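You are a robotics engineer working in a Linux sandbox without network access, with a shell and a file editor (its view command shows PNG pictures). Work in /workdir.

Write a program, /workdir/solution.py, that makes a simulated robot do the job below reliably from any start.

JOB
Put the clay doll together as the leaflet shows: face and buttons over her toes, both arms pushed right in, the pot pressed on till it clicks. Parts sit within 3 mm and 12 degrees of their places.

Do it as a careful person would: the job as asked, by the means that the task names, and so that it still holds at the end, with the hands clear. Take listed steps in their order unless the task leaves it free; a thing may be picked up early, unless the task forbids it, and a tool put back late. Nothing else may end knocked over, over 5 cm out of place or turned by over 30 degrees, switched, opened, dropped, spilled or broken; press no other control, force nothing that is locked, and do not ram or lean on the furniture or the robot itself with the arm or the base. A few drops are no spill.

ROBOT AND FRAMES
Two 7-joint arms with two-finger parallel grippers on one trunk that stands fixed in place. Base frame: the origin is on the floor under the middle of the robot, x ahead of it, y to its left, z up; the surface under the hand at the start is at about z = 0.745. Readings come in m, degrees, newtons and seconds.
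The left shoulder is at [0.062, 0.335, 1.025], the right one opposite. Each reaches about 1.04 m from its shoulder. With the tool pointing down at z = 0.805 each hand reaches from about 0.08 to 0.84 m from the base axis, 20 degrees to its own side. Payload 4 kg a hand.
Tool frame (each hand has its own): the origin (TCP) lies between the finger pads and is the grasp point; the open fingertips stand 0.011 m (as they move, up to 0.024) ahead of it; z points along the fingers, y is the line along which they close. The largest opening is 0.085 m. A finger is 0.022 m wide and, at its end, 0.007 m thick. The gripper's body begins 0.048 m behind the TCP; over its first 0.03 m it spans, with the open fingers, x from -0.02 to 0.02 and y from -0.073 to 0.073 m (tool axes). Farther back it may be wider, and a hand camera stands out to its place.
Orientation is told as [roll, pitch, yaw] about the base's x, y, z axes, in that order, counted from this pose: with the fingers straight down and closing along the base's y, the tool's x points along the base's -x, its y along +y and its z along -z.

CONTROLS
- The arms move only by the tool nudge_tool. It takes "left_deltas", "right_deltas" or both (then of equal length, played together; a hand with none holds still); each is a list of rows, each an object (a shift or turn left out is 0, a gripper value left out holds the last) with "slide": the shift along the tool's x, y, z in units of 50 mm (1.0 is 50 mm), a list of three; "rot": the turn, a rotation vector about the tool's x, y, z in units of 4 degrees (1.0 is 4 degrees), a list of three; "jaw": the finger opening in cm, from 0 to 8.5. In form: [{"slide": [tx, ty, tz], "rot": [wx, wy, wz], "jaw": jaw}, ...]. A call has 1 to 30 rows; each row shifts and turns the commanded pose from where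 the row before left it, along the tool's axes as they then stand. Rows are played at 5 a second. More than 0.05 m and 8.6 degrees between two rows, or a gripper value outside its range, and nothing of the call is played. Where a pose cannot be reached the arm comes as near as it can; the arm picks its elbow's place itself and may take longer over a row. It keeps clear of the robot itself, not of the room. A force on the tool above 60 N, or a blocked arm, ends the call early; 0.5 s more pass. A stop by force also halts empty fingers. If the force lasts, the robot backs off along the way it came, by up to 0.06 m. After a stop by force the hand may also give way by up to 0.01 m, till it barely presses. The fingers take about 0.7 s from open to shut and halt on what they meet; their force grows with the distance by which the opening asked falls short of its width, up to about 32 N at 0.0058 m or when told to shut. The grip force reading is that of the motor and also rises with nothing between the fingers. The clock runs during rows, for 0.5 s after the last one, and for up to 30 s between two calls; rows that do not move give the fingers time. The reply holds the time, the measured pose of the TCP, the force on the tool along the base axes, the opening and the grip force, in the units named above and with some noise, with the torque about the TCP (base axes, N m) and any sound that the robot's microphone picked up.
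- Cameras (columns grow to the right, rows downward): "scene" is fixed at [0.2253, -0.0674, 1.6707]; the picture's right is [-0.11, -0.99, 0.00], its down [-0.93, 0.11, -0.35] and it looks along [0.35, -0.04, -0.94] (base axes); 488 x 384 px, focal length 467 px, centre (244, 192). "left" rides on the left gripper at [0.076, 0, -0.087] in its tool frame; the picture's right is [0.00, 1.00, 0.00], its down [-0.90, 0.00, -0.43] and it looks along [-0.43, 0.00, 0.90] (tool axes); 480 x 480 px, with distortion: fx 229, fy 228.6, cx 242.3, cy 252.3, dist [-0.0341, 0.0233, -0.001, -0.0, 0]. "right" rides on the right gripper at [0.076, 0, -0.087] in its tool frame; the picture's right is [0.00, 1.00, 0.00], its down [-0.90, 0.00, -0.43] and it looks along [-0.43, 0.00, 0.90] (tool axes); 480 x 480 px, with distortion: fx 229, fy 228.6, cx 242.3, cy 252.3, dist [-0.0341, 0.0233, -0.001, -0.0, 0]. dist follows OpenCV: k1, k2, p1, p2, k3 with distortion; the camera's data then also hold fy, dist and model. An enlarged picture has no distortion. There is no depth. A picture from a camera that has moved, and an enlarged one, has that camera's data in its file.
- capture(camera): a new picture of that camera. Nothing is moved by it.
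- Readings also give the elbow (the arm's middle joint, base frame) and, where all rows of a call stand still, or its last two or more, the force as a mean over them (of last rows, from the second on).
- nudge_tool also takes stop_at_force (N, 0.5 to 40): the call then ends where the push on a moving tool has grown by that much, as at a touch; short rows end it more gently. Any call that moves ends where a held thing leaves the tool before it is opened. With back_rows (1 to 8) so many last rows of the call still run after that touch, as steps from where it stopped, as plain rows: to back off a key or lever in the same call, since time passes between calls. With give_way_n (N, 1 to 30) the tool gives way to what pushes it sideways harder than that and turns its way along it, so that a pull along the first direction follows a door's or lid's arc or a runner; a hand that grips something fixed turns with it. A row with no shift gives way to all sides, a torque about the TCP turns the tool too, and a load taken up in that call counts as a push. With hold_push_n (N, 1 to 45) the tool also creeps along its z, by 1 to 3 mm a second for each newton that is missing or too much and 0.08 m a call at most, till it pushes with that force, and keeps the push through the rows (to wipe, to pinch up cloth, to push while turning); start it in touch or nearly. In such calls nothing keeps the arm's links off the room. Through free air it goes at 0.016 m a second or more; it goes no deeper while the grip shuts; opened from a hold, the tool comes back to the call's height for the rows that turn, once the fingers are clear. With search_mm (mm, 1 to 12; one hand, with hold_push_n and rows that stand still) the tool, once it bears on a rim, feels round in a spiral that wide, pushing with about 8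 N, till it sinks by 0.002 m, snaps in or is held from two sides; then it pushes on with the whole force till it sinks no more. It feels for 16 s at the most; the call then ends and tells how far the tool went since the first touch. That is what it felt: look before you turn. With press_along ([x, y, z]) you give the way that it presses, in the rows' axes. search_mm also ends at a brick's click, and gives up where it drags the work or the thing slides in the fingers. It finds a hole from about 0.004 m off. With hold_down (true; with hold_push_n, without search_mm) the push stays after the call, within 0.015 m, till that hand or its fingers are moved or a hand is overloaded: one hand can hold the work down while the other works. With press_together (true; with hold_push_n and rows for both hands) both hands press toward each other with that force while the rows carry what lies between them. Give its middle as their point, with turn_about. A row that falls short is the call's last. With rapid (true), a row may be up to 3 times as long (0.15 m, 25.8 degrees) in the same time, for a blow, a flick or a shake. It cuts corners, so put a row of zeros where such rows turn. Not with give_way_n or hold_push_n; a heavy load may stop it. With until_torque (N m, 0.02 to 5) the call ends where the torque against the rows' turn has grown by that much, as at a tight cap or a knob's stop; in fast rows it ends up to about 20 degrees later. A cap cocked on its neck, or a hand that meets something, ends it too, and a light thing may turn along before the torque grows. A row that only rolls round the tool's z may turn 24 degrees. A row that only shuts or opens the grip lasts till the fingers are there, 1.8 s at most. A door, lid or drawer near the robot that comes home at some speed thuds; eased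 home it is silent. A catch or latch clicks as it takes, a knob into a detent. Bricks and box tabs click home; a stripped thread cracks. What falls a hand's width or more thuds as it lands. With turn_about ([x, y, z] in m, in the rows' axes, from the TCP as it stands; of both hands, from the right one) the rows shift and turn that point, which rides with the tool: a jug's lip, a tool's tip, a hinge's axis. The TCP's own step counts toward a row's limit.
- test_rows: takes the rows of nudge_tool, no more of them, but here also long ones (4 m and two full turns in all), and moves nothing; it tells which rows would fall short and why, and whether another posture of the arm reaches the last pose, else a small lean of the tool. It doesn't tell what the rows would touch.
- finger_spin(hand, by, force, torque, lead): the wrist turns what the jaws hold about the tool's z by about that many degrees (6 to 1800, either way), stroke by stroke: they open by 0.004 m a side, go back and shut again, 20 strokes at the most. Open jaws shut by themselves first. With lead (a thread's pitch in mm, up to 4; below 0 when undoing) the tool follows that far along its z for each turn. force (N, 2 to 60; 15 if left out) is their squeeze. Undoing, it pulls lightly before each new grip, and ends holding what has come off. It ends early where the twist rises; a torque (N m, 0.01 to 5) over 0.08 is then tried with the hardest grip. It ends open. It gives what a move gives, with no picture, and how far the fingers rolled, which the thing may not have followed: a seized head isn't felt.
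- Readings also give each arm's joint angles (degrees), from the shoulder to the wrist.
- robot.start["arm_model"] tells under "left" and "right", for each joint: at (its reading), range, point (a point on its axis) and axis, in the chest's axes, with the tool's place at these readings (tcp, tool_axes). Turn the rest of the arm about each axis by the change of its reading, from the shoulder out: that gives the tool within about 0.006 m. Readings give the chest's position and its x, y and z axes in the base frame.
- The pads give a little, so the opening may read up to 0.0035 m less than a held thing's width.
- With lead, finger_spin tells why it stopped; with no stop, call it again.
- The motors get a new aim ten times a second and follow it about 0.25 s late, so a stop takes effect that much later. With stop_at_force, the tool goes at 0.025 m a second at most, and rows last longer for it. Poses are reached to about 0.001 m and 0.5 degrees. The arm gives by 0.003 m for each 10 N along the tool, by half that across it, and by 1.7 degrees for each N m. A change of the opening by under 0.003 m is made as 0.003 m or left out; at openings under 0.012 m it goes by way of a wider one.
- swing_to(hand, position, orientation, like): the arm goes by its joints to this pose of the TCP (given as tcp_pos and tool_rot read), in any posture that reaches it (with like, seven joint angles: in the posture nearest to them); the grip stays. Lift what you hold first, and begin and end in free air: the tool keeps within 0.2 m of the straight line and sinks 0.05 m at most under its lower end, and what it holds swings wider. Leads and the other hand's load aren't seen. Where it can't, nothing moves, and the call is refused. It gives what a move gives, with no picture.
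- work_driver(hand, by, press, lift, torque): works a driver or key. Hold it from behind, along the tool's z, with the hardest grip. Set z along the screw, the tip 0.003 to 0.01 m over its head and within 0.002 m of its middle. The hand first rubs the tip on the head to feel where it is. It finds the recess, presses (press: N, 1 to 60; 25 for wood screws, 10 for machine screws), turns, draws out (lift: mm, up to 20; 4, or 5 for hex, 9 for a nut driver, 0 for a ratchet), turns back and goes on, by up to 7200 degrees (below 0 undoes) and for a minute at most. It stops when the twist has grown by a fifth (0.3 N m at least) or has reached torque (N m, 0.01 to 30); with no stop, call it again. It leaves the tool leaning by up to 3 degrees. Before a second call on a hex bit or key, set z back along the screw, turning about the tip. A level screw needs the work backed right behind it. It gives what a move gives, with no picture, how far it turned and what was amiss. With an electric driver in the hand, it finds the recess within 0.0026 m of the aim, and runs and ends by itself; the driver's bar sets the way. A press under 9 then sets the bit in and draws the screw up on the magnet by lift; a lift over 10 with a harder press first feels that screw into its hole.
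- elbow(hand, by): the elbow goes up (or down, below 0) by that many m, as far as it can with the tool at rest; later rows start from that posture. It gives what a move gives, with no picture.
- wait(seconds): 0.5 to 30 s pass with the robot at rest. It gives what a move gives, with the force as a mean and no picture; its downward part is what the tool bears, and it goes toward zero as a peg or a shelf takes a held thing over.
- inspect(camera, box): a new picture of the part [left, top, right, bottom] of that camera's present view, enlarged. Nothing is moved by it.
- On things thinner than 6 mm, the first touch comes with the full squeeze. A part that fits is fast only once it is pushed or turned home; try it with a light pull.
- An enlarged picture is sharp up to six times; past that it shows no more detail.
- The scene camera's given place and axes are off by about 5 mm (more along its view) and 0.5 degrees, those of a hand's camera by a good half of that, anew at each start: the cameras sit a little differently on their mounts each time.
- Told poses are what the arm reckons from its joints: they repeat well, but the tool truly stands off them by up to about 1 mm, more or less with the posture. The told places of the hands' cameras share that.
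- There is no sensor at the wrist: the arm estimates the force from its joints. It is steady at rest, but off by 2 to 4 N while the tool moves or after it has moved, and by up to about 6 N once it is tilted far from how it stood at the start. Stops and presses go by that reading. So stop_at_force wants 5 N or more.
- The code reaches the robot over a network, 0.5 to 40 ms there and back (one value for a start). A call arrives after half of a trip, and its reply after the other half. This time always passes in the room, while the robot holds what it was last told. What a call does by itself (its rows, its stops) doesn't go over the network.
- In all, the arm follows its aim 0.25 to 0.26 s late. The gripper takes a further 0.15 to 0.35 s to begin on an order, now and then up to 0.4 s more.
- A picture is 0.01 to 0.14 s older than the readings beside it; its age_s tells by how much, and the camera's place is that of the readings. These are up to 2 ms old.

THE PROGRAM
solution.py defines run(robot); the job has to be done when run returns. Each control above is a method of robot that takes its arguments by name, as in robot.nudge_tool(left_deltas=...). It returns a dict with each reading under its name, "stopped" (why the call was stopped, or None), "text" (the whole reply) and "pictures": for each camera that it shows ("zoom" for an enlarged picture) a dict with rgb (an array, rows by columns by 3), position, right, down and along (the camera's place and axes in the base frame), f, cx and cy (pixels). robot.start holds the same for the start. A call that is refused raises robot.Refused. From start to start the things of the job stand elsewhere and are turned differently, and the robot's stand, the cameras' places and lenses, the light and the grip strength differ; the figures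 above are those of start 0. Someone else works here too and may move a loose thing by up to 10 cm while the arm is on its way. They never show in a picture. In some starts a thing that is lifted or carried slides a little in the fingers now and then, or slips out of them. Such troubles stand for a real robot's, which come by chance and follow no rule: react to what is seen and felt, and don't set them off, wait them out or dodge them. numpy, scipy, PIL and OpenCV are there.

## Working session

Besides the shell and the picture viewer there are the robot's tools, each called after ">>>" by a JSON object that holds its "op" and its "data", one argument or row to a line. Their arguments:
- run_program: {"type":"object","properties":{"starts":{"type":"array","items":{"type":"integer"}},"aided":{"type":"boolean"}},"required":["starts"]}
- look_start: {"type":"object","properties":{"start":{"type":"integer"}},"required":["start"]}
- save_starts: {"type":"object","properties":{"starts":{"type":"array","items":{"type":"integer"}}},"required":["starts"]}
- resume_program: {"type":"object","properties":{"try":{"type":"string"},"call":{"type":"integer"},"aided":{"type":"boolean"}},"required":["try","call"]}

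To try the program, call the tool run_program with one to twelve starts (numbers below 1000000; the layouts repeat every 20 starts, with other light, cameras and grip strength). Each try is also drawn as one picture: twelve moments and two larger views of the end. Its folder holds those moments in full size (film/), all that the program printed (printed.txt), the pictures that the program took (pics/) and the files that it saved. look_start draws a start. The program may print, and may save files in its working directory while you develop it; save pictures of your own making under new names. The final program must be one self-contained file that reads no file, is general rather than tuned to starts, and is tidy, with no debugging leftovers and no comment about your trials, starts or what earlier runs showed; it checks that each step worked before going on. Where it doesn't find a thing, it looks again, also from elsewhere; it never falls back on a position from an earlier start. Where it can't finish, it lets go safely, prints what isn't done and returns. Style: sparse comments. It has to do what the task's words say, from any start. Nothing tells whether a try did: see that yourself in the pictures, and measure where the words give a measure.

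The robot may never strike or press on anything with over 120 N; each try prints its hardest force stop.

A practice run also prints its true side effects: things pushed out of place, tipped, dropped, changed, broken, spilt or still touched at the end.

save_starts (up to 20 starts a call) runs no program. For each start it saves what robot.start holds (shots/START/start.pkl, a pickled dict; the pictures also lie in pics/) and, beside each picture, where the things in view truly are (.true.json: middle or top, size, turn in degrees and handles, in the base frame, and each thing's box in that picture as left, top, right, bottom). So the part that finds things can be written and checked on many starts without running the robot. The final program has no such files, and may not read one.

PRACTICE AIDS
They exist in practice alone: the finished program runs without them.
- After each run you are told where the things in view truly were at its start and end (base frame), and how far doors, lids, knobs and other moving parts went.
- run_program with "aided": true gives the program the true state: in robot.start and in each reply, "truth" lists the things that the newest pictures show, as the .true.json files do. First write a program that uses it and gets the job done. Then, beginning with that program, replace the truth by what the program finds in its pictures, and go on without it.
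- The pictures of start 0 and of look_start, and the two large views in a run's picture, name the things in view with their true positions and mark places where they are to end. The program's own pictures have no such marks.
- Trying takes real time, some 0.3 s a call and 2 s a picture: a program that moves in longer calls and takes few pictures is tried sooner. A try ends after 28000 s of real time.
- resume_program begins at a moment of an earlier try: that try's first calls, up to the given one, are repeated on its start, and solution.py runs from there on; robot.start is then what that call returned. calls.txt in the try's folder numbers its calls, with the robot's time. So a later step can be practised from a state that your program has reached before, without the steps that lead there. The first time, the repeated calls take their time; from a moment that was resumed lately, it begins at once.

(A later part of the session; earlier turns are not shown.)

```bash
cd /workdir; cat src/e_vision.py src/f_parts.py
```

```text
# ---------------------------------------------------------------- vision

def camera_pose(picture):
    axes = np.stack([picture["right"], picture["down"], picture["along"]], 1)
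    return pose(picture["position"], Rotation.from_matrix(axes).as_matrix())


def lookup(image, xy):
    """Interpolated values of an image at points (..., 2); 0 outside of it."""
    flat = np.asarray(xy, np.float32).reshape(-1, 2)
    padded = np.resize(flat, (-(-len(flat) // 1024), 1024, 2))
    values = cv2.remap(image, padded, None, cv2.INTER_LINEAR).reshape(padded.size // 2, -1)[:len(flat)]
    return values.reshape(xy.shape[:-1] + image.shape[2:])


class View:
    """An undistorted picture with its camera's pose."""

    def __init__(self, picture, T, gains=1, screens=()):
        self.T, self.gains, self.screens = T, gains, list(screens)
        self.f, self.c = picture["f"], np.array([picture["cx"], picture["cy"]]) - 0.5
        self.rgb = np.ascontiguousarray(picture["rgb"], np.uint8)
        if picture.get("dist") is not None:
            K = np.array([[self.f, 0, self.c[0]], [0, self.f, self.c[1]], [0, 0, 1]])
            lens = K * [1, picture["fy"] / self.f, 1]
            self.rgb = cv2.undistort(self.rgb, lens, np.array(picture["dist"], float), None, K)
        self.size = np.array(self.rgb.shape[1::-1])
        self.groups = []

    def reduced(self, by):
        rgb = cv2.resize(self.rgb, None, fx=1 / by, fy=1 / by, interpolation=cv2.INTER_AREA)
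        cx, cy = (self.c + 0.5) / by
        return View({"rgb": rgb, "f": self.f / by, "cx": cx, "cy": cy}, self.T, self.gains, self.screens)

    def of(self, *groups):
        """Sets what is to be fitted in this view: lists of things that are matched together."""
        self.groups = [list(group) for group in groups]
        return self

    @cached_property
    def grain(self):
        tone = np.sqrt(cv2.GaussianBlur(self.rgb.astype(np.float32), (0, 0), 1.0) + 6)
        gx, gy = cv2.Scharr(tone, -1, 1, 0) / 32, cv2.Scharr(tone, -1, 0, 1) / 32
        return np.dstack([(gx * gx - gy * gy).sum(2), 2 * (gx * gy).sum(2)])

    @cached_property
    def likeness(self):
        """For each colour a picture that goes from -1 (unlike it) to 1."""
        r, g, b = (cv2.GaussianBlur(self.rgb, (0, 0), 0.8) * self.gains + 3).astype(np.float32).transpose(2, 0, 1)
        chroma, brightness = 3 * (r - g + 1j * (g - b)) / (r + g + b), np.maximum(np.maximum(r, g), b) / 255
        maps = []
        for first, last, width, (low, high) in COLOURS.values():
            way = complex(*last) - complex(*first)
            d = (chroma - complex(*first)) / way
            like = np.exp(-0.5 * (np.abs(d - d.real.clip(0, 1)) * abs(way) / width) ** 2)
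            lit = (0.5 + 8 * np.minimum(brightness - low, high - brightness)).clip(0, 1)
            maps.append(2.2 * lit * like / (like + 0.1) - 1)
        return np.array(maps, np.float32)

    def project(self, points):
        p = (points - self.T[:3, 3]) @ self.T[:3, :3]
        return self.f * p[..., :2] / np.maximum(p[..., 2:], 1e-3) + self.c

    def rays(self, pixels):
        d = (np.asarray(pixels, float) - self.c) / self.f
        return unit(np.concatenate([d, np.ones_like(d[..., :1])], -1) @ self.T[:3, :3].T)

    def on_level(self, pixels, z):
        d = self.rays(pixels)
        return self.T[:3, 3] + d * (z - self.T[2, 3]) / np.minimum(d[..., 2:], -1e-3)

    def inside(self, pixels, border=4):
        return ((pixels > border) & (pixels < self.size - 1 - border)).all(-1)

    def hidden(self, points):
        """Which points are hidden: by the fitted things as they stand now, by all else as it stood at the time."""
        fitted = [thing for group in self.groups for thing in group]
        hidden = np.zeros(len(points), bool)
        for thing, T in [*((thing, thing.T) for thing in fitted), *(s for s in self.screens if s[0] not in fitted)]:
            back = inv(T)
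            hidden[~hidden] = thing.mesh.hides(apply(back, self.T[:3, 3]), apply(back, points[~hidden]))
        return hidden

    def unexplained(self, sought):
        """1 where the picture shows nothing known but the bare board or table, else 0."""
        mask = np.ones(self.rgb.shape[:2], np.uint8)
        for thing, T in self.screens:
            if thing is not sought:
                mesh = thing.mesh
                corners = apply(T, mesh.vertices)[mesh.quads[mesh.colours != list(COLOURS).index("purple")]]
                ahead = ((corners - self.T[:3, 3]) @ self.T[:3, 2] > 0.02).all(1)
                for quad in np.rint(self.project(corners[ahead])).astype(np.int32):
                    cv2.fillConvexPoly(mask, quad, 0)
        return cv2.erode(mask, None).astype(np.float32)

    def edginess(self, pixels, normals):
        """How steeply the picture changes along the normals, and not across them."""
        g = lookup(self.grain, pixels)
        nx, ny = normals[..., 0], normals[..., 1]
        along = g[..., 0] * (nx * nx - ny * ny) + g[..., 1] * 2 * nx * ny
        return np.sqrt(np.maximum(0, 3 * along - 2 * np.hypot(g[..., 0], g[..., 1])))

    def outline(self, thing, count=320):
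        """Visible points on a thing's outlines and creases, and their normals in the picture."""
        mesh, T = thing.mesh, thing.T
        eye = apply(inv(T), self.T[:3, 3])
        facing = (((eye - mesh.middles) * mesh.normals).sum(1) > 0)[mesh.flanks]
        edges = np.flatnonzero((facing[:, 0] != facing[:, 1]) | (mesh.sharp & facing[:, 0]))
        ends = self.project(apply(T, mesh.vertices))[mesh.edges[edges]]
        lengths = np.minimum(np.linalg.norm(ends[:, 1] - ends[:, 0], axis=1), 3000)
        marks = np.arange(1, lengths.sum(), 2.5)
        k = np.searchsorted(np.cumsum(lengths), marks).clip(0, len(lengths) - 1)
        share = (1 - (np.cumsum(lengths)[k] - marks) / lengths[k])[:, None]
        corners = mesh.vertices[mesh.edges[edges[k]]]
        points = apply(T, corners[:, 0] * (1 - share) + corners[:, 1] * share)
        keep = np.flatnonzero(self.inside(self.project(points)))
        keep = keep[::max(1, len(keep) // count)]
        k, points = k[keep], points[keep]
        normals = unit(ends[k, 1] - ends[k, 0])[:, ::-1] * [-1, 1] * np.where(facing[edges[k], :1], 1, -1)
        seen = ~self.hidden(points + 0.08 * MM * normals @ self.T[:3, :2].T)
        return points[seen], normals[seen]

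    def match(self, pixels, normals, reach):
        """Where an outline lies in the picture: first shifted as a whole, then point by point."""
        if reach > 3:
            steps = np.linspace(-reach, reach, 2 * int(min(reach / 1.4, 22)) + 1)
            shifts = np.stack(np.meshgrid(steps, steps), -1).reshape(-1, 1, 2)
            e = self.edginess(pixels[::2] + shifts, normals[::2])
            score = (e / (e + 0.15)).mean(1) * (1 - 0.15 * (shifts[:, 0] ** 2).sum(1) / reach ** 2)
            pixels = pixels + shifts[score.argmax()]
        width = np.clip(reach / 2, 1.2, 4)
        offsets = np.arange(-20, 21) * 0.4
        line = pixels[:, None] + offsets[:, None] * normals[:, None]
        along = normals[:, None, ::-1] * [-1, 1]
        e = sum(self.edginess(line + t * along, normals[:, None]) for t in (-1.5, 0, 1.5)) / 3
        before, middle, after = e[:, :-2], e[:, 1:-1], e[:, 2:]
        strength = ((middle >= before) & (middle > after)) * middle ** 2 / (middle ** 2 + 0.1 ** 2)
        best = np.arange(len(e)), (strength * np.exp(-0.5 * (offsets[1:-1] / width) ** 2)).argmax(1)
        fine = 0.2 * (before[best] - after[best]) / np.minimum(before[best] + after[best] - 2 * middle[best], -1e-9)
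        offset = offsets[1:-1][best[1]] + fine.clip(-0.2, 0.2)
        return pixels + offset[:, None] * normals, strength[best] * (np.abs(offset) < 2.5 * width)

    def support(self, thing):
        """For each visible point of a thing's outline, whether the picture has an edge there."""
        points, normals = self.outline(thing)
        if len(points) < 10:
            return np.zeros(0, bool)
        pixels = self.project(points)
        found, strength = self.match(pixels, normals, 3)
        allowed = 0.8 + 0.1 * MM * self.f / np.linalg.norm(points - self.T[:3, 3], axis=1)
        return (np.linalg.norm(found - pixels, axis=1) < allowed) & (strength > 0.4)


def agreement(views, thing):
    """The share of a thing's outline that the pictures bear out."""
    support = np.concatenate([view.support(thing) for view in views])
    return support.sum() / max(len(support), 30)


def colouring(views, thing):
    """The share of a thing's visible surface that has its colour in the pictures."""
    points, colours, _, _ = thing.mesh.looks
    points, right = apply(thing.T, points + thing.mesh.centre), []
    for view in views:
        pixels = view.project(points)
        seen = view.inside(pixels) & ~view.hidden(points)
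        column, row = np.rint(pixels[seen]).astype(int).T
        right.extend(view.likeness[colours[seen], row, column] > -0.5)
    return np.sum(right) / max(len(right), 10)


def present(views, thing):
    edges = agreement(views, thing)
    return edges > 0.35 and edges + 0.5 * colouring(views, thing) > 0.65


class Play:
    """How far some things or views may shift (mm) and turn (degrees) together: in a frame, or each in its own."""

    def __init__(self, members, mm, degrees, frame=None):
        self.members, self.frame = list(members), frame
        self.spread = np.concatenate([np.ones(3) * mm * MM, np.radians(np.ones(3) * degrees)]) + 1e-7

    def slopes(self, member, points, gradients):
        if member not in self.members:
            return np.zeros((len(points), 6))
        F = member.T if self.frame is None else self.frame
        return np.hstack([gradients @ F[:3, :3], np.cross(points - F[:3, 3], gradients) @ F[:3, :3]])

    def move(self, step):
        for member in self.members:
            F = member.T if self.frame is None else self.frame
            T = F @ twist(step) @ inv(F) @ member.T
            member.T = pose(T[:3, 3], Rotation.from_matrix(T[:3, :3]).as_matrix())


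def misfits(view, group, plays, reach):
    """For points of a group's outline: how the plays move them, their distance from an edge, its weight and noise."""
    outlines = [view.outline(thing) for thing in group]
    points, normals = (np.vstack(pieces) for pieces in zip(*outlines))
    if len(points) < 15:
        return None
    pixels = view.project(points)
    scale = (points - view.T[:3, 3]) @ view.T[:3, 2] / view.f
    found, strength = view.match(pixels, normals, reach / np.median(scale))
    gradients = np.column_stack([normals, -((pixels - view.c) * normals).sum(1) / view.f]) @ view.T[:3, :3].T
    cuts = np.cumsum([len(outline[0]) for outline in outlines])[:-1]
    pieces = list(zip(group, np.split(points, cuts), np.split(gradients, cuts)))
    slopes = [np.vstack([play.slopes(*piece) for piece in pieces]) - play.slopes(view, points, gradients)
              for play in plays]
    return np.hstack(slopes), ((pixels - found) * normals).sum(1) * scale, strength, np.hypot(0.6 * scale, 0.06 * MM)


def fit(views, plays, reaches=(3, 1.5, 0.7, 0.3)):
    """Moves things and views within their plays till the outlines lie on edges; reaches (mm) say how far to look."""
    stiffness = np.concatenate([play.spread for play in plays]) ** -2.0
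    moved = np.zeros(len(stiffness))
    for reach in np.array(reaches) * MM:
        rows = [row for view in views for group in view.groups if (row := misfits(view, group, plays, reach))]
        if not rows:
            return
        J, errors, strength, noise = (np.concatenate(column) for column in zip(*rows))
        step = np.zeros(len(moved))
        for k in range(7):
            width = np.maximum(noise, reach * 0.55 ** k)
            weights = 0.12 * strength / (width ** 2 + (errors + J @ step) ** 2) * np.sqrt(width / noise)
            step = -np.linalg.solve(J.T @ (J * weights[:, None]) + np.diag(stiffness),
                                    J.T @ (errors * weights) + stiffness * moved)
        moved += step
        for play, part in zip(plays, step.reshape(-1, 6)):
            play.move(part)


def colour_scores(mesh, view, maps, R, centres):
    """For many poses of a mesh (axes and centre): the area that shows the right colour, less that which doesn't."""
    points, colours, sides, shown = mesh.looks
    toward = np.einsum("ni,nij->nj", unit(view.T[:3, 3] - centres), R)
    blend = np.maximum(0, toward @ sides.T - 0.93)
    pixels = view.project(points @ R.transpose(0, 2, 1) + centres[:, None])
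    column, row = np.rint(pixels).astype(int).clip(0, view.size - 1).transpose(2, 0, 1)
    return ((blend / blend.sum(1, keepdims=True)) @ shown * maps[colours, row, column]).sum(1) / shown.sum(1).mean()


def likely_poses(thing, views, centre, count):
    """Distinct poses near a place in which a thing's colours suit the pictures, with their scores."""
    rng = np.random.default_rng(0)
    maps = [np.minimum(view.likeness, 1.2 * view.unexplained(thing) - 0.2) for view in views]

    def scores(R, centres):
        return sum(colour_scores(thing.mesh, *pair, R, centres) for pair in zip(views, maps)) / len(views)

    for scatter, kept in ((8 * MM, 15), (0.7 * MM, 45)):
        R, centres = Rotation.random(2000, rng).as_matrix(), centre + scatter * rng.normal(size=(2000, 3))
        best = np.argsort(-scores(R, centres))[:kept]
        for size in 0.85 ** np.arange(12):
            steps = size * rng.normal(size=(kept * 16, 6)) * (np.arange(kept * 16) % 16 > 0)[:, None]
            R = Rotation.from_rotvec(0.2 * steps[:, 3:]).as_matrix() @ np.repeat(R[best], 16, 0)
            centres = np.repeat(centres[best], 16, 0) + (MM + scatter / 4) * steps[:, :3]
            score = scores(R, centres)
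            best = score.reshape(kept, 16).argmax(1) + 16 * np.arange(kept)
        centre = centres[score.argmax()]
    found = []
    for k in best[np.argsort(-score[best])]:
        T = pose(centres[k] - R[k] @ thing.mesh.centre, R[k])
        if all(gap(T, other)[1] > 14 for other, _ in found):
            found.append((T, score[k]))
    return found[:count]


def best_of(results):
    return max(results, key=lambda result: result[0])[1]


def recognise(thing, views, centre):
    """Sets a thing's pose from two close views of a place."""
    views = [view.of([thing]) for view in views]
    small = [view.reduced(2).of([thing]) for view in views]
    results = []
    for thing.T, colours in likely_poses(thing, small, centre, 8):
        fit(small, [Play([thing], 5, 30, pose(thing.centre))], (2, 1.5, 1, 1))
        fit(views, [Play([thing], 3, 10, pose(thing.centre))], (0.8, 0.5))
        results.append((agreement(views, thing) + 0.7 * colours, thing.T))
    thing.T = best_of(results)
    fit(views, [Play([thing], 3, 10, pose(thing.centre)), Play(views[1:], 0.5, 0)], (1.5, 0.5, 0.3))
    T, results = thing.T, []
    for angle in range(0, 90, 5) if thing.turns == 4 else [0]:
        thing.T = T @ pose(R=turn(EZ, angle))
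        fit(views, [Play([thing], 2, 5, pose(thing.centre))], (0.5, 0.3))
        results.append((agreement(views, thing), thing.T))
    thing.T = best_of(results)


def table_grid(spacing):
    return np.stack(np.meshgrid(np.arange(0.12, 1, spacing), np.arange(-0.7, 0.7, spacing), [0], indexing="ij"), -1)[:, :, 0]


def sightings(thing, views, level):
    """Places where a patch of the thing's size shows its colours, the likeliest first."""
    mesh, spacing = thing.mesh, 2.5 * MM
    _, colours, _, shown = mesh.looks
    shares = np.bincount(colours, shown.sum(0), len(COLOURS)) / shown.sum()
    radius = np.sqrt(shown.sum(1).mean() / np.pi) / spacing
    grid = table_grid(spacing) + (level + min(np.ptp(mesh.vertices, axis=0).min() / 2, 15 * MM)) * EZ
    sums = 0
    for view in views:
        like = view.likeness[shares > 0.15].max(0).clip(0, 1)
        busy = (np.linalg.norm(view.grain, axis=2) > 0.1).astype(np.float32)
        layers = np.dstack([like, busy, np.ones_like(like)]) * view.unexplained(thing)[..., None]
        sums += lookup(layers, view.project(grid))

    def mean(layer, width):
        blurred = cv2.GaussianBlur(sums, (0, 0), width * radius)
        return blurred[..., layer] / (blurred[..., 2] + 0.15)

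    score = (mean(0, 0.5) - 1.4 * mean(0, 2)) * np.minimum(1, 8 * mean(1, 0.8))
    wide = np.ones((int(3 * radius),) * 2, np.uint8)
    too_large = cv2.morphologyEx((mean(0, 0.3) > 0.25).astype(np.uint8), cv2.MORPH_OPEN, wide)
    score *= 1 - 0.7 * cv2.dilate(too_large, wide)
    places = []
    while len(places) < 3 and score.max() > 0.03:
        places.append(grid.reshape(-1, 3)[score.argmax()])
        score[np.linalg.norm(grid - places[-1], axis=2) < mesh.radius + 15 * MM] = 0
    return places

# ---------------------------------------------------------------- the doll's parts

class Thing:
    """A shape and its pose in the base frame; the pose doesn't count while the thing is lost."""

    def __init__(self, name, mesh, spacing=2.5 * MM, T=None):
        self.name, self.mesh, self.T = name, mesh, T
        self.cloud = mesh.cloud(spacing)
        self.turns, self.lost = 1, T is None

    @property
    def centre(self):
        return apply(self.T, self.mesh.centre)

    @property
    def points(self):
        return apply(self.T, self.cloud)


class Part(Thing):
    """A part with its place on the doll (mm), in how many turns about z it looks alike, and how it can be pinched."""

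    def __init__(self, name, mesh, place, turns, pinches):
        super().__init__(name, mesh)
        self.place, self.turns, self.pinches = np.array(place) * MM, turns, pinches
        self.side = np.sign(place[1])
        self.snaps = bool(self.side) or name == "pot"
        self.outward = self.side * EY if self.side else EZ
        self.depth = PEG if self.side else ROD_TIP - self.place[2]
        if self.side:
            self.home = pose(np.array([50, -200 + 13 * self.side, 47.8]) * MM, turn(EX, -1.9 * self.side))
        else:
            self.home = pose(np.array([*SEATS[name], 8]) * MM)

    @cached_property
    def grips(self):
        """Tool poses in the part's frame, with their openings and their costs."""
        grips = []
        for centre, axis, width, cost, spots in self.pinches:
            hand = gripper(width * MM + 1.5 * MM)
            down = unit(np.cross(axis, np.cross(axis, EZ + 0.001 * EX)))
            for sign, angle, (across, deep, risk) in product((1, -1), range(0, 360, 12), spots):
                z = turn(axis, angle) @ down
                R = np.stack([np.cross(sign * axis, z), sign * axis, z], 1)
                G = pose(np.array(centre) * MM - R @ [across * MM, 0, fingertip(width * MM) - deep * MM], R)
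                if not self.side or hand.room(apply(inv(G), self.cloud)) > -0.2 * MM:
                    grips.append((G, width * MM, cost + risk))
        return tuple(np.array(column) for column in zip(*grips))


def make_parts():
    """The parts in the leaflet's order. A pinch: middle, axis, width, cost, and spots on the pad with their costs."""
    edge = [(7.3, 3.7, 0.6), (-7.3, 3.7, 0.6), (0, 4, 0.6)]
    inner = [(5.5, 5.5, 0.3), (-5.5, 5.5, 0.3), (0, 10, 0)]

    def round_about(height, width, spots, cost=0, step=15):
        return [((0, 0, height), turn(EZ, a) @ EX, width, cost, spots) for a in range(0, 180, step)]

    def ring(name, height, place, radius, colour, trim):
        pinches = round_about(height - 2.5, 2 * radius, edge) + round_about(height - 1.3, 2 * radius, edge, 1, 30)
        return Part(name, make_ring(radius, height, colour, trim), (0, 0, place), 4, pinches)

    def arm(name, side, limb):
        line = smooth(limb, 14)
        pinches = [((0, 6 * side, 0), turn(EY, a) @ EX, 13.7, abs(a) / 30, edge + inner) for a in (0, -20, 20)]
        for k, angle in product((7, 10), range(0, 180, 30)):
            ahead = line[k + 1] - line[k - 1]
            pinches.append((line[k], turn(ahead, angle) @ unit(np.cross(ahead, EY)), 10, 3, edge + inner))
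        return Part(name, make_arm(side, limb), SOCKET * [1, side, 1] + 72 * EZ, 1, pinches)

    bodice = [((0, 0, 19), EX, 25, 0, inner), ((0, 0, 21), EY, 33.5, 0.7, inner), ((0, 0, 16), EZ, 32, 1, inner)]
    slanted = [((0, 0, 17), turn(EZ, a) @ turn(EX, b) @ EY, 38, 0.8, inner[2:])
               for a in range(-40, 41, 20) for b in (-40, -20, 20, 40)]
    head = round_about(17, 38, inner)[3:10] + slanted + [((0, 0, 17), EZ, 34, 1, inner[2:])]
    return [Part("skirt", make_skirt(), (0, 0, 14), 4, round_about(9, 57, inner, 0, 30)),
            ring("belt", 8, 64, 14.55, "gold", beads(16, 14, 4, 1.5, "green")),
            Part("bodice", make_bodice(), (0, 0, 72), 1, bodice),
            ring("necklace", 7, 104, 11.05, "white", beads(16, 10.1, 3.5, 2.1, "white")),
            Part("head", make_head(), (0, 0, 111), 1, head),
            ring("pad", 7, 145, 12.55, "red", beads(12, 12, 3.5, 1.2, "gold")),
            Part("pot", make_pot(), (0, 0, 152.3), 24, round_about(11, 29.7, inner)),
            arm("raised arm", 1, [(0, 7, 1.15), (0, 17.3, 16), (0, 16.95, 36), (0, 9.5, 57.2)]),
            arm("lowered arm", -1, [(-1.65, -7, -2), (0.25, -13.45, -10), (-5, -15.35, -21), (-15.9, -11.3, -27.9)])]
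```

```bash
cd /workdir; cat src/g_robot.py src/h_find.py
```

```text
# ---------------------------------------------------------------- the robot

class Arm:
    """One arm with its camera. Rows count from the commanded pose, so that is kept in aim."""

    def __init__(self, cell, name):
        start = cell.robot.start
        self.cell, self.name = cell, name
        self.chain = Chain(start["arm_model"][name], pose(start["chest position"], np.array(start["chest axes"]).T))
        self.side = self.chain.side
        self.rest = pose((0.45, 0.27 * self.side, 1.04), aim(-75 * self.side, 20, True))
        self.aim = self.tool
        self.lens = start["pictures"][name]
        self.mount = inv(self.tool) @ camera_pose(self.lens)
        self.trim, self.gains = np.eye(4), 1
        self.load = self.grip = None

    def reading(self, key):
        return np.array(self.cell.readings[f"{self.name}_{key}"], float)

    @property
    def tool(self):
        R = Rotation.from_euler("xyz", self.reading("tool_rot"), degrees=True).as_matrix()
        return pose(self.reading("tcp_pos"), R @ TOOL_DOWN)

    @property
    def joints(self):
        return np.radians(self.reading("joint angles"))

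    @property
    def opening(self):
        return float(self.reading("opening"))

    @property
    def force(self):
        return self.reading("wrist_force")

    def rows(self, poses):
        steps = [inv(A) @ B for A, B in zip([self.aim, *poses], poses)]
        return [{"slide": (D[:3, 3] / 0.05).tolist(), "rot": (np.degrees(rotvec(D[:3, :3])) / 4).tolist()} for D in steps]

    def play(self, poses, jaw=None):
        for first in range(0, len(poses), 30):
            batch = poses[first:first + 30]
            rows = self.rows(batch)
            if jaw is not None:
                rows[0]["jaw"] = float(np.clip(100 * jaw, 0, 8.5))
            reply = self.cell.call("nudge_tool", **{f"{self.name}_deltas": rows})
            self.check(reply, batch[-1])

    def check(self, reply, goal):
        fault = reply["stopped"] or next((key for key in reply if "out of reach" in key), None)
        self.aim = self.tool if fault else goal
        if self.load and (self.opening < 3 * MM or "left the tool" in (fault or "")):
            fault = f"the {self.load.name} slipped out of the fingers"
            self.load.lost, self.load = True, None
        if fault:
            raise Trouble(fault)

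    def move(self, T, step=0.02, pause=0):
        self.play(between(self.aim, T, step, 6) + [T] * pause)

    def settle(self, T, within=0.2 * MM, tries=6):
        """Corrects the aim till the tool reads as T."""
        for _ in range(tries):
            distance, angle = gap(self.tool, T)
            if distance < within and angle < 0.25:
                break
            miss = inv(self.tool) @ T
            self.play([self.aim @ twist(0.7 * np.concatenate([miss[:3, 3], rotvec(miss[:3, :3])]))] * 2)

    def swing(self, T):
        like = self.chain.postures(T[None])[0][0]
        angles = Rotation.from_matrix(T[:3, :3] @ TOOL_DOWN).as_euler("xyz", degrees=True)
        reply = self.cell.call("swing_to", hand=self.name, position=T[:3, 3].tolist(), orientation=angles.tolist(),
                               like=np.degrees(like).tolist())
        self.check(reply, T)

    def open(self, opening):
        self.load = None
        self.play([self.aim] * 3, opening)

    def shut(self):
        self.play([self.aim] * 4, 0)

    def hold(self, part):
        self.load, self.grip = part, inv(part.T) @ self.tool

    def look(self, points=None, margin=6 * MM):
        """The whole picture, or the part of it that shows the points, enlarged."""
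        if points is None:
            picture = self.cell.call("capture", camera=self.name)["pictures"][self.name]
            self.gains = white_balance(picture, self.gains)
        else:
            p = apply(inv(self.tool @ self.mount @ self.trim), points)
            scale = self.lens["f"] / np.maximum(p[:, 2:], 0.02)
            pixels = p[:, :2] * scale + [self.lens["cx"], self.lens["cy"]]
            low, high = (pixels - margin * scale).min(0), (pixels + margin * scale).max(0)
            size = len(self.lens["rgb"])
            half = int(np.clip((high - low).max() / 2, size / 12, size / 2))
            x, y = np.clip((low + high) / 2, half, size - half).astype(int).tolist()
            box = [x - half, y - half, x + half, y + half]
            picture = self.cell.call("inspect", camera=self.name, box=box)["pictures"]["zoom"]
        return View(picture, camera_pose(picture) @ self.trim, self.gains, self.cell.screens())


def white_balance(picture, otherwise):
    """Gains that give the board's felt its own colour."""
    rgb = cv2.blur(np.asarray(picture["rgb"], np.float32), (5, 5))[::3, ::3].reshape(-1, 3)
    r, g, b = rgb.T
    felt = rgb[(r > 1.15 * g) & (b > 1.2 * g) & (r < 1.4 * b) & (g > 20)]
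    return PURPLE / np.percentile(felt, 65, axis=0) if len(felt) > 200 else otherwise


class Obstacles:
    """Points that a hand has to keep clear of, over the board and the table."""

    def __init__(self, board, clouds):
        self.to_board, self.points = inv(board.T), np.vstack(clouds)

    @cached_property
    def tree(self):
        return cKDTree(self.points)

    def heights(self, points, tcp):
        """How high the points are over what lies under them. Far from the board and the fingers that may be clutter."""
        p = apply(self.to_board, points)
        off = (np.abs(p[:, :2]) - BOARD[:2]).max(1)
        cluttered = (off > 0.1) & (np.linalg.norm(points - tcp, axis=1) > 0.14)
        return p[:, 2] + BOARD[2] * (off > 3 * MM) - 0.11 * cluttered

    def room(self, T, opening, load=None):
        """The room that a hand at T has to spare; load holds points, in the tool's frame, of what it carries."""
        hand = gripper(opening)
        corners = hand.mesh.vertices
        room = (self.heights(apply(T, corners), T[:3, 3]) - 0.3 * MM + 0.05 * np.minimum(corners[:, 2], 0)).min()
        if room > -3 * MM:
            room = min(room, hand.room(apply(inv(T), self.points)))
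        if load is not None:
            points = apply(T, load)
            room = min(room, self.tree.query(points, distance_upper_bound=FAR)[0].min() - MM,
                       self.heights(points, T[:3, 3]).min())
        return room


class Cell:
    """The robot, what is known of the things around it, and ways to move among them."""

    def __init__(self, robot):
        self.robot, self.readings, self.sounds = robot, dict(robot.start), []
        self.arms = [Arm(self, name) for name in HANDS]
        self.board, self.plinth = Thing("board", make_board()), Thing("plinth", make_plinth())
        self.board.cloud = self.board.cloud[self.board.cloud[:, 2] > MM]
        self.leaflet = Thing("leaflet", make_leaflet(), 10 * MM)
        self.parts = make_parts()

    def call(self, control, **arguments):
        reply = getattr(self.robot, control)(**arguments)
        self.readings.update(reply)
        self.sounds.append(str(reply.get("heard", "")))
        for arm in self.arms:
            if arm.load:
                arm.load.T = arm.tool @ inv(arm.grip)
        return reply

    def other(self, arm):
        return self.arms[arm is self.arms[0]]

    def known(self):
        return [thing for thing in (self.board, self.leaflet, self.plinth, *self.parts) if not thing.lost]

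    def screens(self):
        return [(thing, thing.T) for thing in self.known()] + [(gripper(arm.opening), arm.tool) for arm in self.arms]

    def obstacles(self, without=(), hand=None, more=()):
        clouds = [thing.points for thing in self.known() if thing not in without]
        if hand:
            clouds.append(apply(hand.tool, gripper(hand.opening).cloud))
        return Obstacles(self.board, [*clouds, *more])

    def routes(self, arm, goal):
        """Ways to a pose as lists of legs: the direct one first, then higher and higher ones."""
        start = arm.aim
        distance, angle = gap(start, goal)
        if distance < 0.1 and angle < 25:
            yield [between(start, goal, 0.015, 5)]
        lowest = min(start[2, 3], goal[2, 3])
        for detour, rise in product(([], [arm.rest]), (0, 0.04, 0.08, 0.13, 0.18, 0.24, 0.3)):
            first, last = (shifted(T, max(0, lowest + rise - T[2, 3]) * EZ) for T in (start, goal))
            stops = [first, *detour, last]
            here, reached = arm.chain.solve(first[None], [arm.joints])
            postures, strains = arm.chain.postures(np.array(stops[1:]))
            if reached[0] and np.isfinite(strains).all():
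                sweeps = [arm.chain.sweep(a, b) + [T] for a, b, T in zip([*here, *postures], postures, stops[1:])]
                up, down = ([between(A, B, 0.02, 5)] if gap(A, B)[0] else [] for A, B in ((start, first), (last, goal)))
                yield up + sweeps + down

    def travel(self, arm, goal):
        """Takes the hand to a pose through free air, and lets it come to rest."""
        distance, angle = gap(arm.aim, arm.tool)
        if distance > 3 * MM or angle > 1:
            arm.aim = arm.tool
        obstacles = self.obstacles([arm.load], self.other(arm))
        load = apply(inv(arm.grip), arm.load.cloud[::4]) if arm.load else None
        ends = [(T[:3, 3], obstacles.room(T, arm.opening, load)) for T in (arm.aim, goal)]

        def clear(T):
            wanted = min(18 * MM, *(min(room, 0.5 * room) + 0.1 * np.linalg.norm(T[:3, 3] - p) for p, room in ends))
            return obstacles.room(T, arm.opening, load) >= wanted

        for legs in self.routes(arm, goal):
            if all(clear(T) for leg in legs for T in leg):
                for leg in legs[:-1] + [legs[-1] + [goal] * 2]:
                    arm.play(leg)
                return
        raise Trouble(f"the {arm.name} hand has no free way")

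    def park(self, *arms):
        for arm in arms:
            if gap(arm.aim, arm.rest)[0] > 5 * MM:
                self.travel(arm, arm.rest)
            if np.abs(arm.joints - arm.chain.postures(arm.rest[None])[0]).max() > 0.5:
                arm.swing(arm.rest)

    def take_view(self, arm, points, dislike, keep_off=(), distance=0.19):
        """Brings a hand's camera to where it sees the points; dislike gives the cost of each line of sight.

        keep_off lists poses that the other hand is about to take."""
        other, target = self.other(arm), points.mean(0)
        axes = np.array([aim(*angles) for angles in product(range(0, 360, 15), range(5, 80, 10), (True, False))])
        sights = unit([(x, y, 1) for x in (-0.45, 0, 0.45) for y in (-0.6, -0.3, 0)])
        cameras = np.array([arm.mount[:3, 3] + d * arm.mount[:3, :3] @ sight
                            for d in (distance, 1.25 * distance, 1.6 * distance) for sight in sights])
        rays = np.einsum("nij,mj->nmi", axes, cameras - arm.mount[:3, 3])
        cost = dislike(unit(rays)) + 2 * np.linalg.norm(rays, axis=2) / distance + np.tile(4 * (1 - sights[:, 2]), 3)
        cost += 2 * np.maximum(0, arm.side * axes[:, 1, 2:])
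        obstacles = self.obstacles([arm.load], other, [apply(T, gripper(other.opening).cloud) for T in keep_off])
        screens = [(gripper(other.opening), T) for T in keep_off[:1]] + [(self.leaflet, self.leaflet.T)]
        order = np.argsort(cost.ravel())
        for first in range(0, 3000, 600):
            n, m = np.unravel_index(order[first:first + 600], cost.shape)
            poses = np.array([pose(target - R @ camera, R) for R, camera in zip(axes[n], cameras[m])])
            total = cost[n, m] + arm.chain.postures(poses)[1]
            for T in poses[np.argsort(total)[:np.isfinite(total).sum()]]:
                eye = apply(T, arm.mount[:3, 3])
                if obstacles.room(T, arm.opening) > 15 * MM and not any(
                        thing.mesh.hides(apply(inv(F), eye), apply(inv(F), points)).mean() > 0.4 for thing, F in screens):
                    return self.travel(arm, T)
        raise Trouble("there is no place to look from")

# ---------------------------------------------------------------- finding things

def from_above(rays):
    return 6 * (1 + rays[..., 2])


class Lookout(Cell):
    """Finds the board, the leaflet and the parts."""

    def calibrate(self, arm):
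        """Finds how the camera sits on its mount, from the fingers at three openings."""
        views, finger = [], make_finger()
        for opening in (0.016, 0.045, 0.085):
            arm.open(opening)
            end = pose((0, arm.opening / 2, fingertip(arm.opening)))
            pads = [Thing("pad", finger, T=arm.tool @ pose(R=turn(EZ, a)) @ end) for a in (0, 180)]
            views.append(arm.look(np.vstack([pad.points for pad in pads])).of(pads))
            views[-1].screens = []
        told = views[0].T
        fit(views, [Play(views, (2.5, 2.5, 4), 0.02)], (6, 4, 2))
        for view in views:
            view.of(*zip(view.groups[0]))
        fit(views, [Play(views, (2.5, 2.5, 4), 0.02)], (2, 1, 0.5, 0.3))
        arm.trim = inv(told) @ views[0].T
        return views

    def overview(self):
        scene = self.call("capture", camera="scene")["pictures"]["scene"]
        views = [arm.look() for arm in self.arms]
        return [*views, View(scene, camera_pose(scene), white_balance(scene, 1), self.screens())]

    def find_board(self, views):
        grid = table_grid(3 * MM) + (TABLE + BOARD[2]) * EZ
        felt = np.max([lookup(view.likeness[0], view.project(grid)) for view in views], 0) > 0.3
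        felt = cv2.morphologyEx(felt.astype(np.uint8), cv2.MORPH_OPEN, np.ones((5, 5)))
        count, labels, stats, _ = cv2.connectedComponentsWithStats(felt)
        if count < 2:
            return False
        patch = grid[labels == 1 + stats[1:, cv2.CC_STAT_AREA].argmax()]
        middle, sides, angle = cv2.minAreaRect((patch[:, :2] / MM).astype(np.float32))
        if np.abs(np.sort(sides) * MM - 2 * BOARD[:2]).max() > 0.04:
            return False

        def colours_at_seats(T):
            return sum(colour_scores(part.mesh, view, view.likeness, T[None, :3, :3],
                                     apply(T @ part.home, part.mesh.centre)[None])[0]
                       for part in self.parts for view in views)

        angle += 90 * (sides[0] > sides[1])
        place = (*np.multiply(middle, MM), TABLE + BOARD[2])
        self.board.T = max((pose(place, turn(EZ, angle + a)) for a in (0, 180)), key=colours_at_seats)
        self.board.lost = False
        return True

    def find_leaflet(self, views):
        """It stands somewhere behind the board; its outline is tried at each place there."""
        results = []
        for angle in range(-24, 25, 3):
            self.leaflet.T = pose((self.board.T[0, 3] + 0.2, self.board.T[1, 3], TABLE), turn(EZ, angle))
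            shifts = np.array(list(product(np.arange(-0.09, 0.1, 0.003), np.arange(-0.15, 0.15, 0.004), [0])))
            score = np.zeros(len(shifts))
            for view in views:
                points, normals = view.reduced(2).of([self.leaflet]).outline(self.leaflet, 60)
                if len(points):
                    small = view.reduced(2)
                    edges = small.edginess(small.project(points + shifts[:, None]), normals)
                    score += (edges / (edges + 0.1)).sum(1)
            results.append((score.max(), shifted(self.leaflet.T, shifts[score.argmax()])))
        self.leaflet.T, self.leaflet.lost = best_of(results), False

    def survey(self):
        for arm in self.arms:
            arm.move(pose((arm.aim[0, 3], arm.rest[1, 3], 1.1), arm.aim[:3, :3]))
        for arm in self.arms:
            arm.swing(arm.rest)
        fingers = {arm: self.calibrate(arm) for arm in self.arms}
        for offset in ((0, 0, 0), (0, 0, 0.1), (0.1, 0.1, 0.1), (0.1, -0.1, 0.1)):
            for arm in self.arms:
                arm.move(shifted(arm.rest, offset), pause=2)
            views = self.overview()
            if self.find_board(views):
                break
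        else:
            raise Trouble("the board is nowhere to be seen")
        fit([view.of([self.board]) for view in views[:2]], [Play([self.board], (10, 10, 1), (0, 0, 3))], (12, 6, 3))
        self.find_leaflet(views)
        self.plinth.T, self.plinth.lost = self.board.T, False
        for part in self.parts:
            part.T, part.lost = self.board.T @ part.home, False
        self.inspect_kit(fingers)
        for thing in (self.plinth, *self.parts):
            if thing.lost:
                self.find(thing)

    def inspect_kit(self, fingers):
        """Looks at each half of the board from two sides: for what is at its seat, and to trim the cameras."""
        seen = {arm: [] for arm in self.arms}
        for arm in self.arms:
            mine = [part for part in self.parts if (part.T[1, 3] - self.board.T[1, 3]) * arm.side > 0]
            middles = np.array([thing.centre for thing in (self.plinth, self.plinth, *mine)])
            for dislike in (from_above, lambda rays: 8 * (1 - rays @ unit([0.6, -0.6 * arm.side, -0.7]))):
                self.take_view(arm, middles, dislike, distance=0.27)
                seen[arm].append(arm.look().of([self.board]))
                seen[arm] += [arm.look(thing.points, 12 * MM).of([thing]) for thing in (self.plinth, *mine)]
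            self.park(arm)
        views, kit = sum(seen.values(), []), [self.plinth, *self.parts]
        own = {thing: [view for view in views if view.groups == [[thing]]] for thing in kit}
        for thing in kit:
            thing.lost = colouring(own[thing], thing) < 0.25
        views = [view for view in views if not view.groups[0][0].lost]
        told = {arm: fingers[arm][0].T @ inv(arm.trim) for arm in self.arms}
        plays = [Play([thing], (1, 1, 0), (0, 0, 2)) for thing in kit if not thing.lost]
        plays.append(Play([self.board, *kit], (3, 3, 2), (0, 0, 1), self.board.T))
        plays += [Play(seen[arm] + fingers[arm], 2, 0.3) for arm in self.arms]
        plays += [Play(half, 0.5, 0.05) for arm in self.arms for half in np.array_split(seen[arm], 2)]
        fit(views + sum(fingers.values(), []), plays, (4, 2, 1, 0.5, 0.3))
        for thing in kit:
            thing.lost = not present(own[thing], thing)
        for arm in self.arms:
            arm.trim = inv(told[arm]) @ fingers[arm][0].T

    def examine(self, thing, place):
        """Looks closely at a place from two sides, and sets the thing's pose if it is there."""
        arm = max((arm for arm in self.arms if not arm.load), key=lambda arm: arm.side * place[1])
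        around = place + (thing.mesh.radius + 8 * MM) * directions(20)
        self.park(self.other(arm))
        self.take_view(arm, around, from_above, distance=0.22)
        first = arm.look(around)
        sight = unit(place - first.T[:3, 3])
        self.take_view(arm, around, lambda rays: 40 * (rays @ sight - 0.75) ** 2 + self.in_the_way(place, rays), distance=0.22)
        views = [first, arm.look(around)]
        recognise(thing, views, place)
        thing.lost = not (present(views, thing) and -4 * MM < thing.points[:, 2].min() - TABLE < 0.04)

    def in_the_way(self, place, rays):
        """A cost for lines of sight to a place that pass through known things."""
        points = self.obstacles().points[::10] - place
        points = unit(points[np.linalg.norm(points, axis=1) > 0.03])
        return 10 * np.maximum(0, 0.3 - cKDTree(points).query(-rays)[0])

    def find(self, thing):
        """Looks for a thing all over the table, from one side after another."""
        thing.lost = True
        for x, y in ((0, 0), (0.05, 0.12), (0.05, -0.12), (-0.2, 0.15), (-0.2, -0.15)):
            self.park(*self.arms)
            if y:
                self.take_view(self.arms[y < 0], self.board.T[None, :3, 3] + (x, y, 0), from_above, distance=0.33)
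            for place in sightings(thing, self.overview(), TABLE + BOARD[2] / 2):
                with suppress(Trouble):
                    self.examine(thing, place)
                if not thing.lost:
                    return
        raise Trouble(f"the {thing.name} is nowhere to be seen")
```

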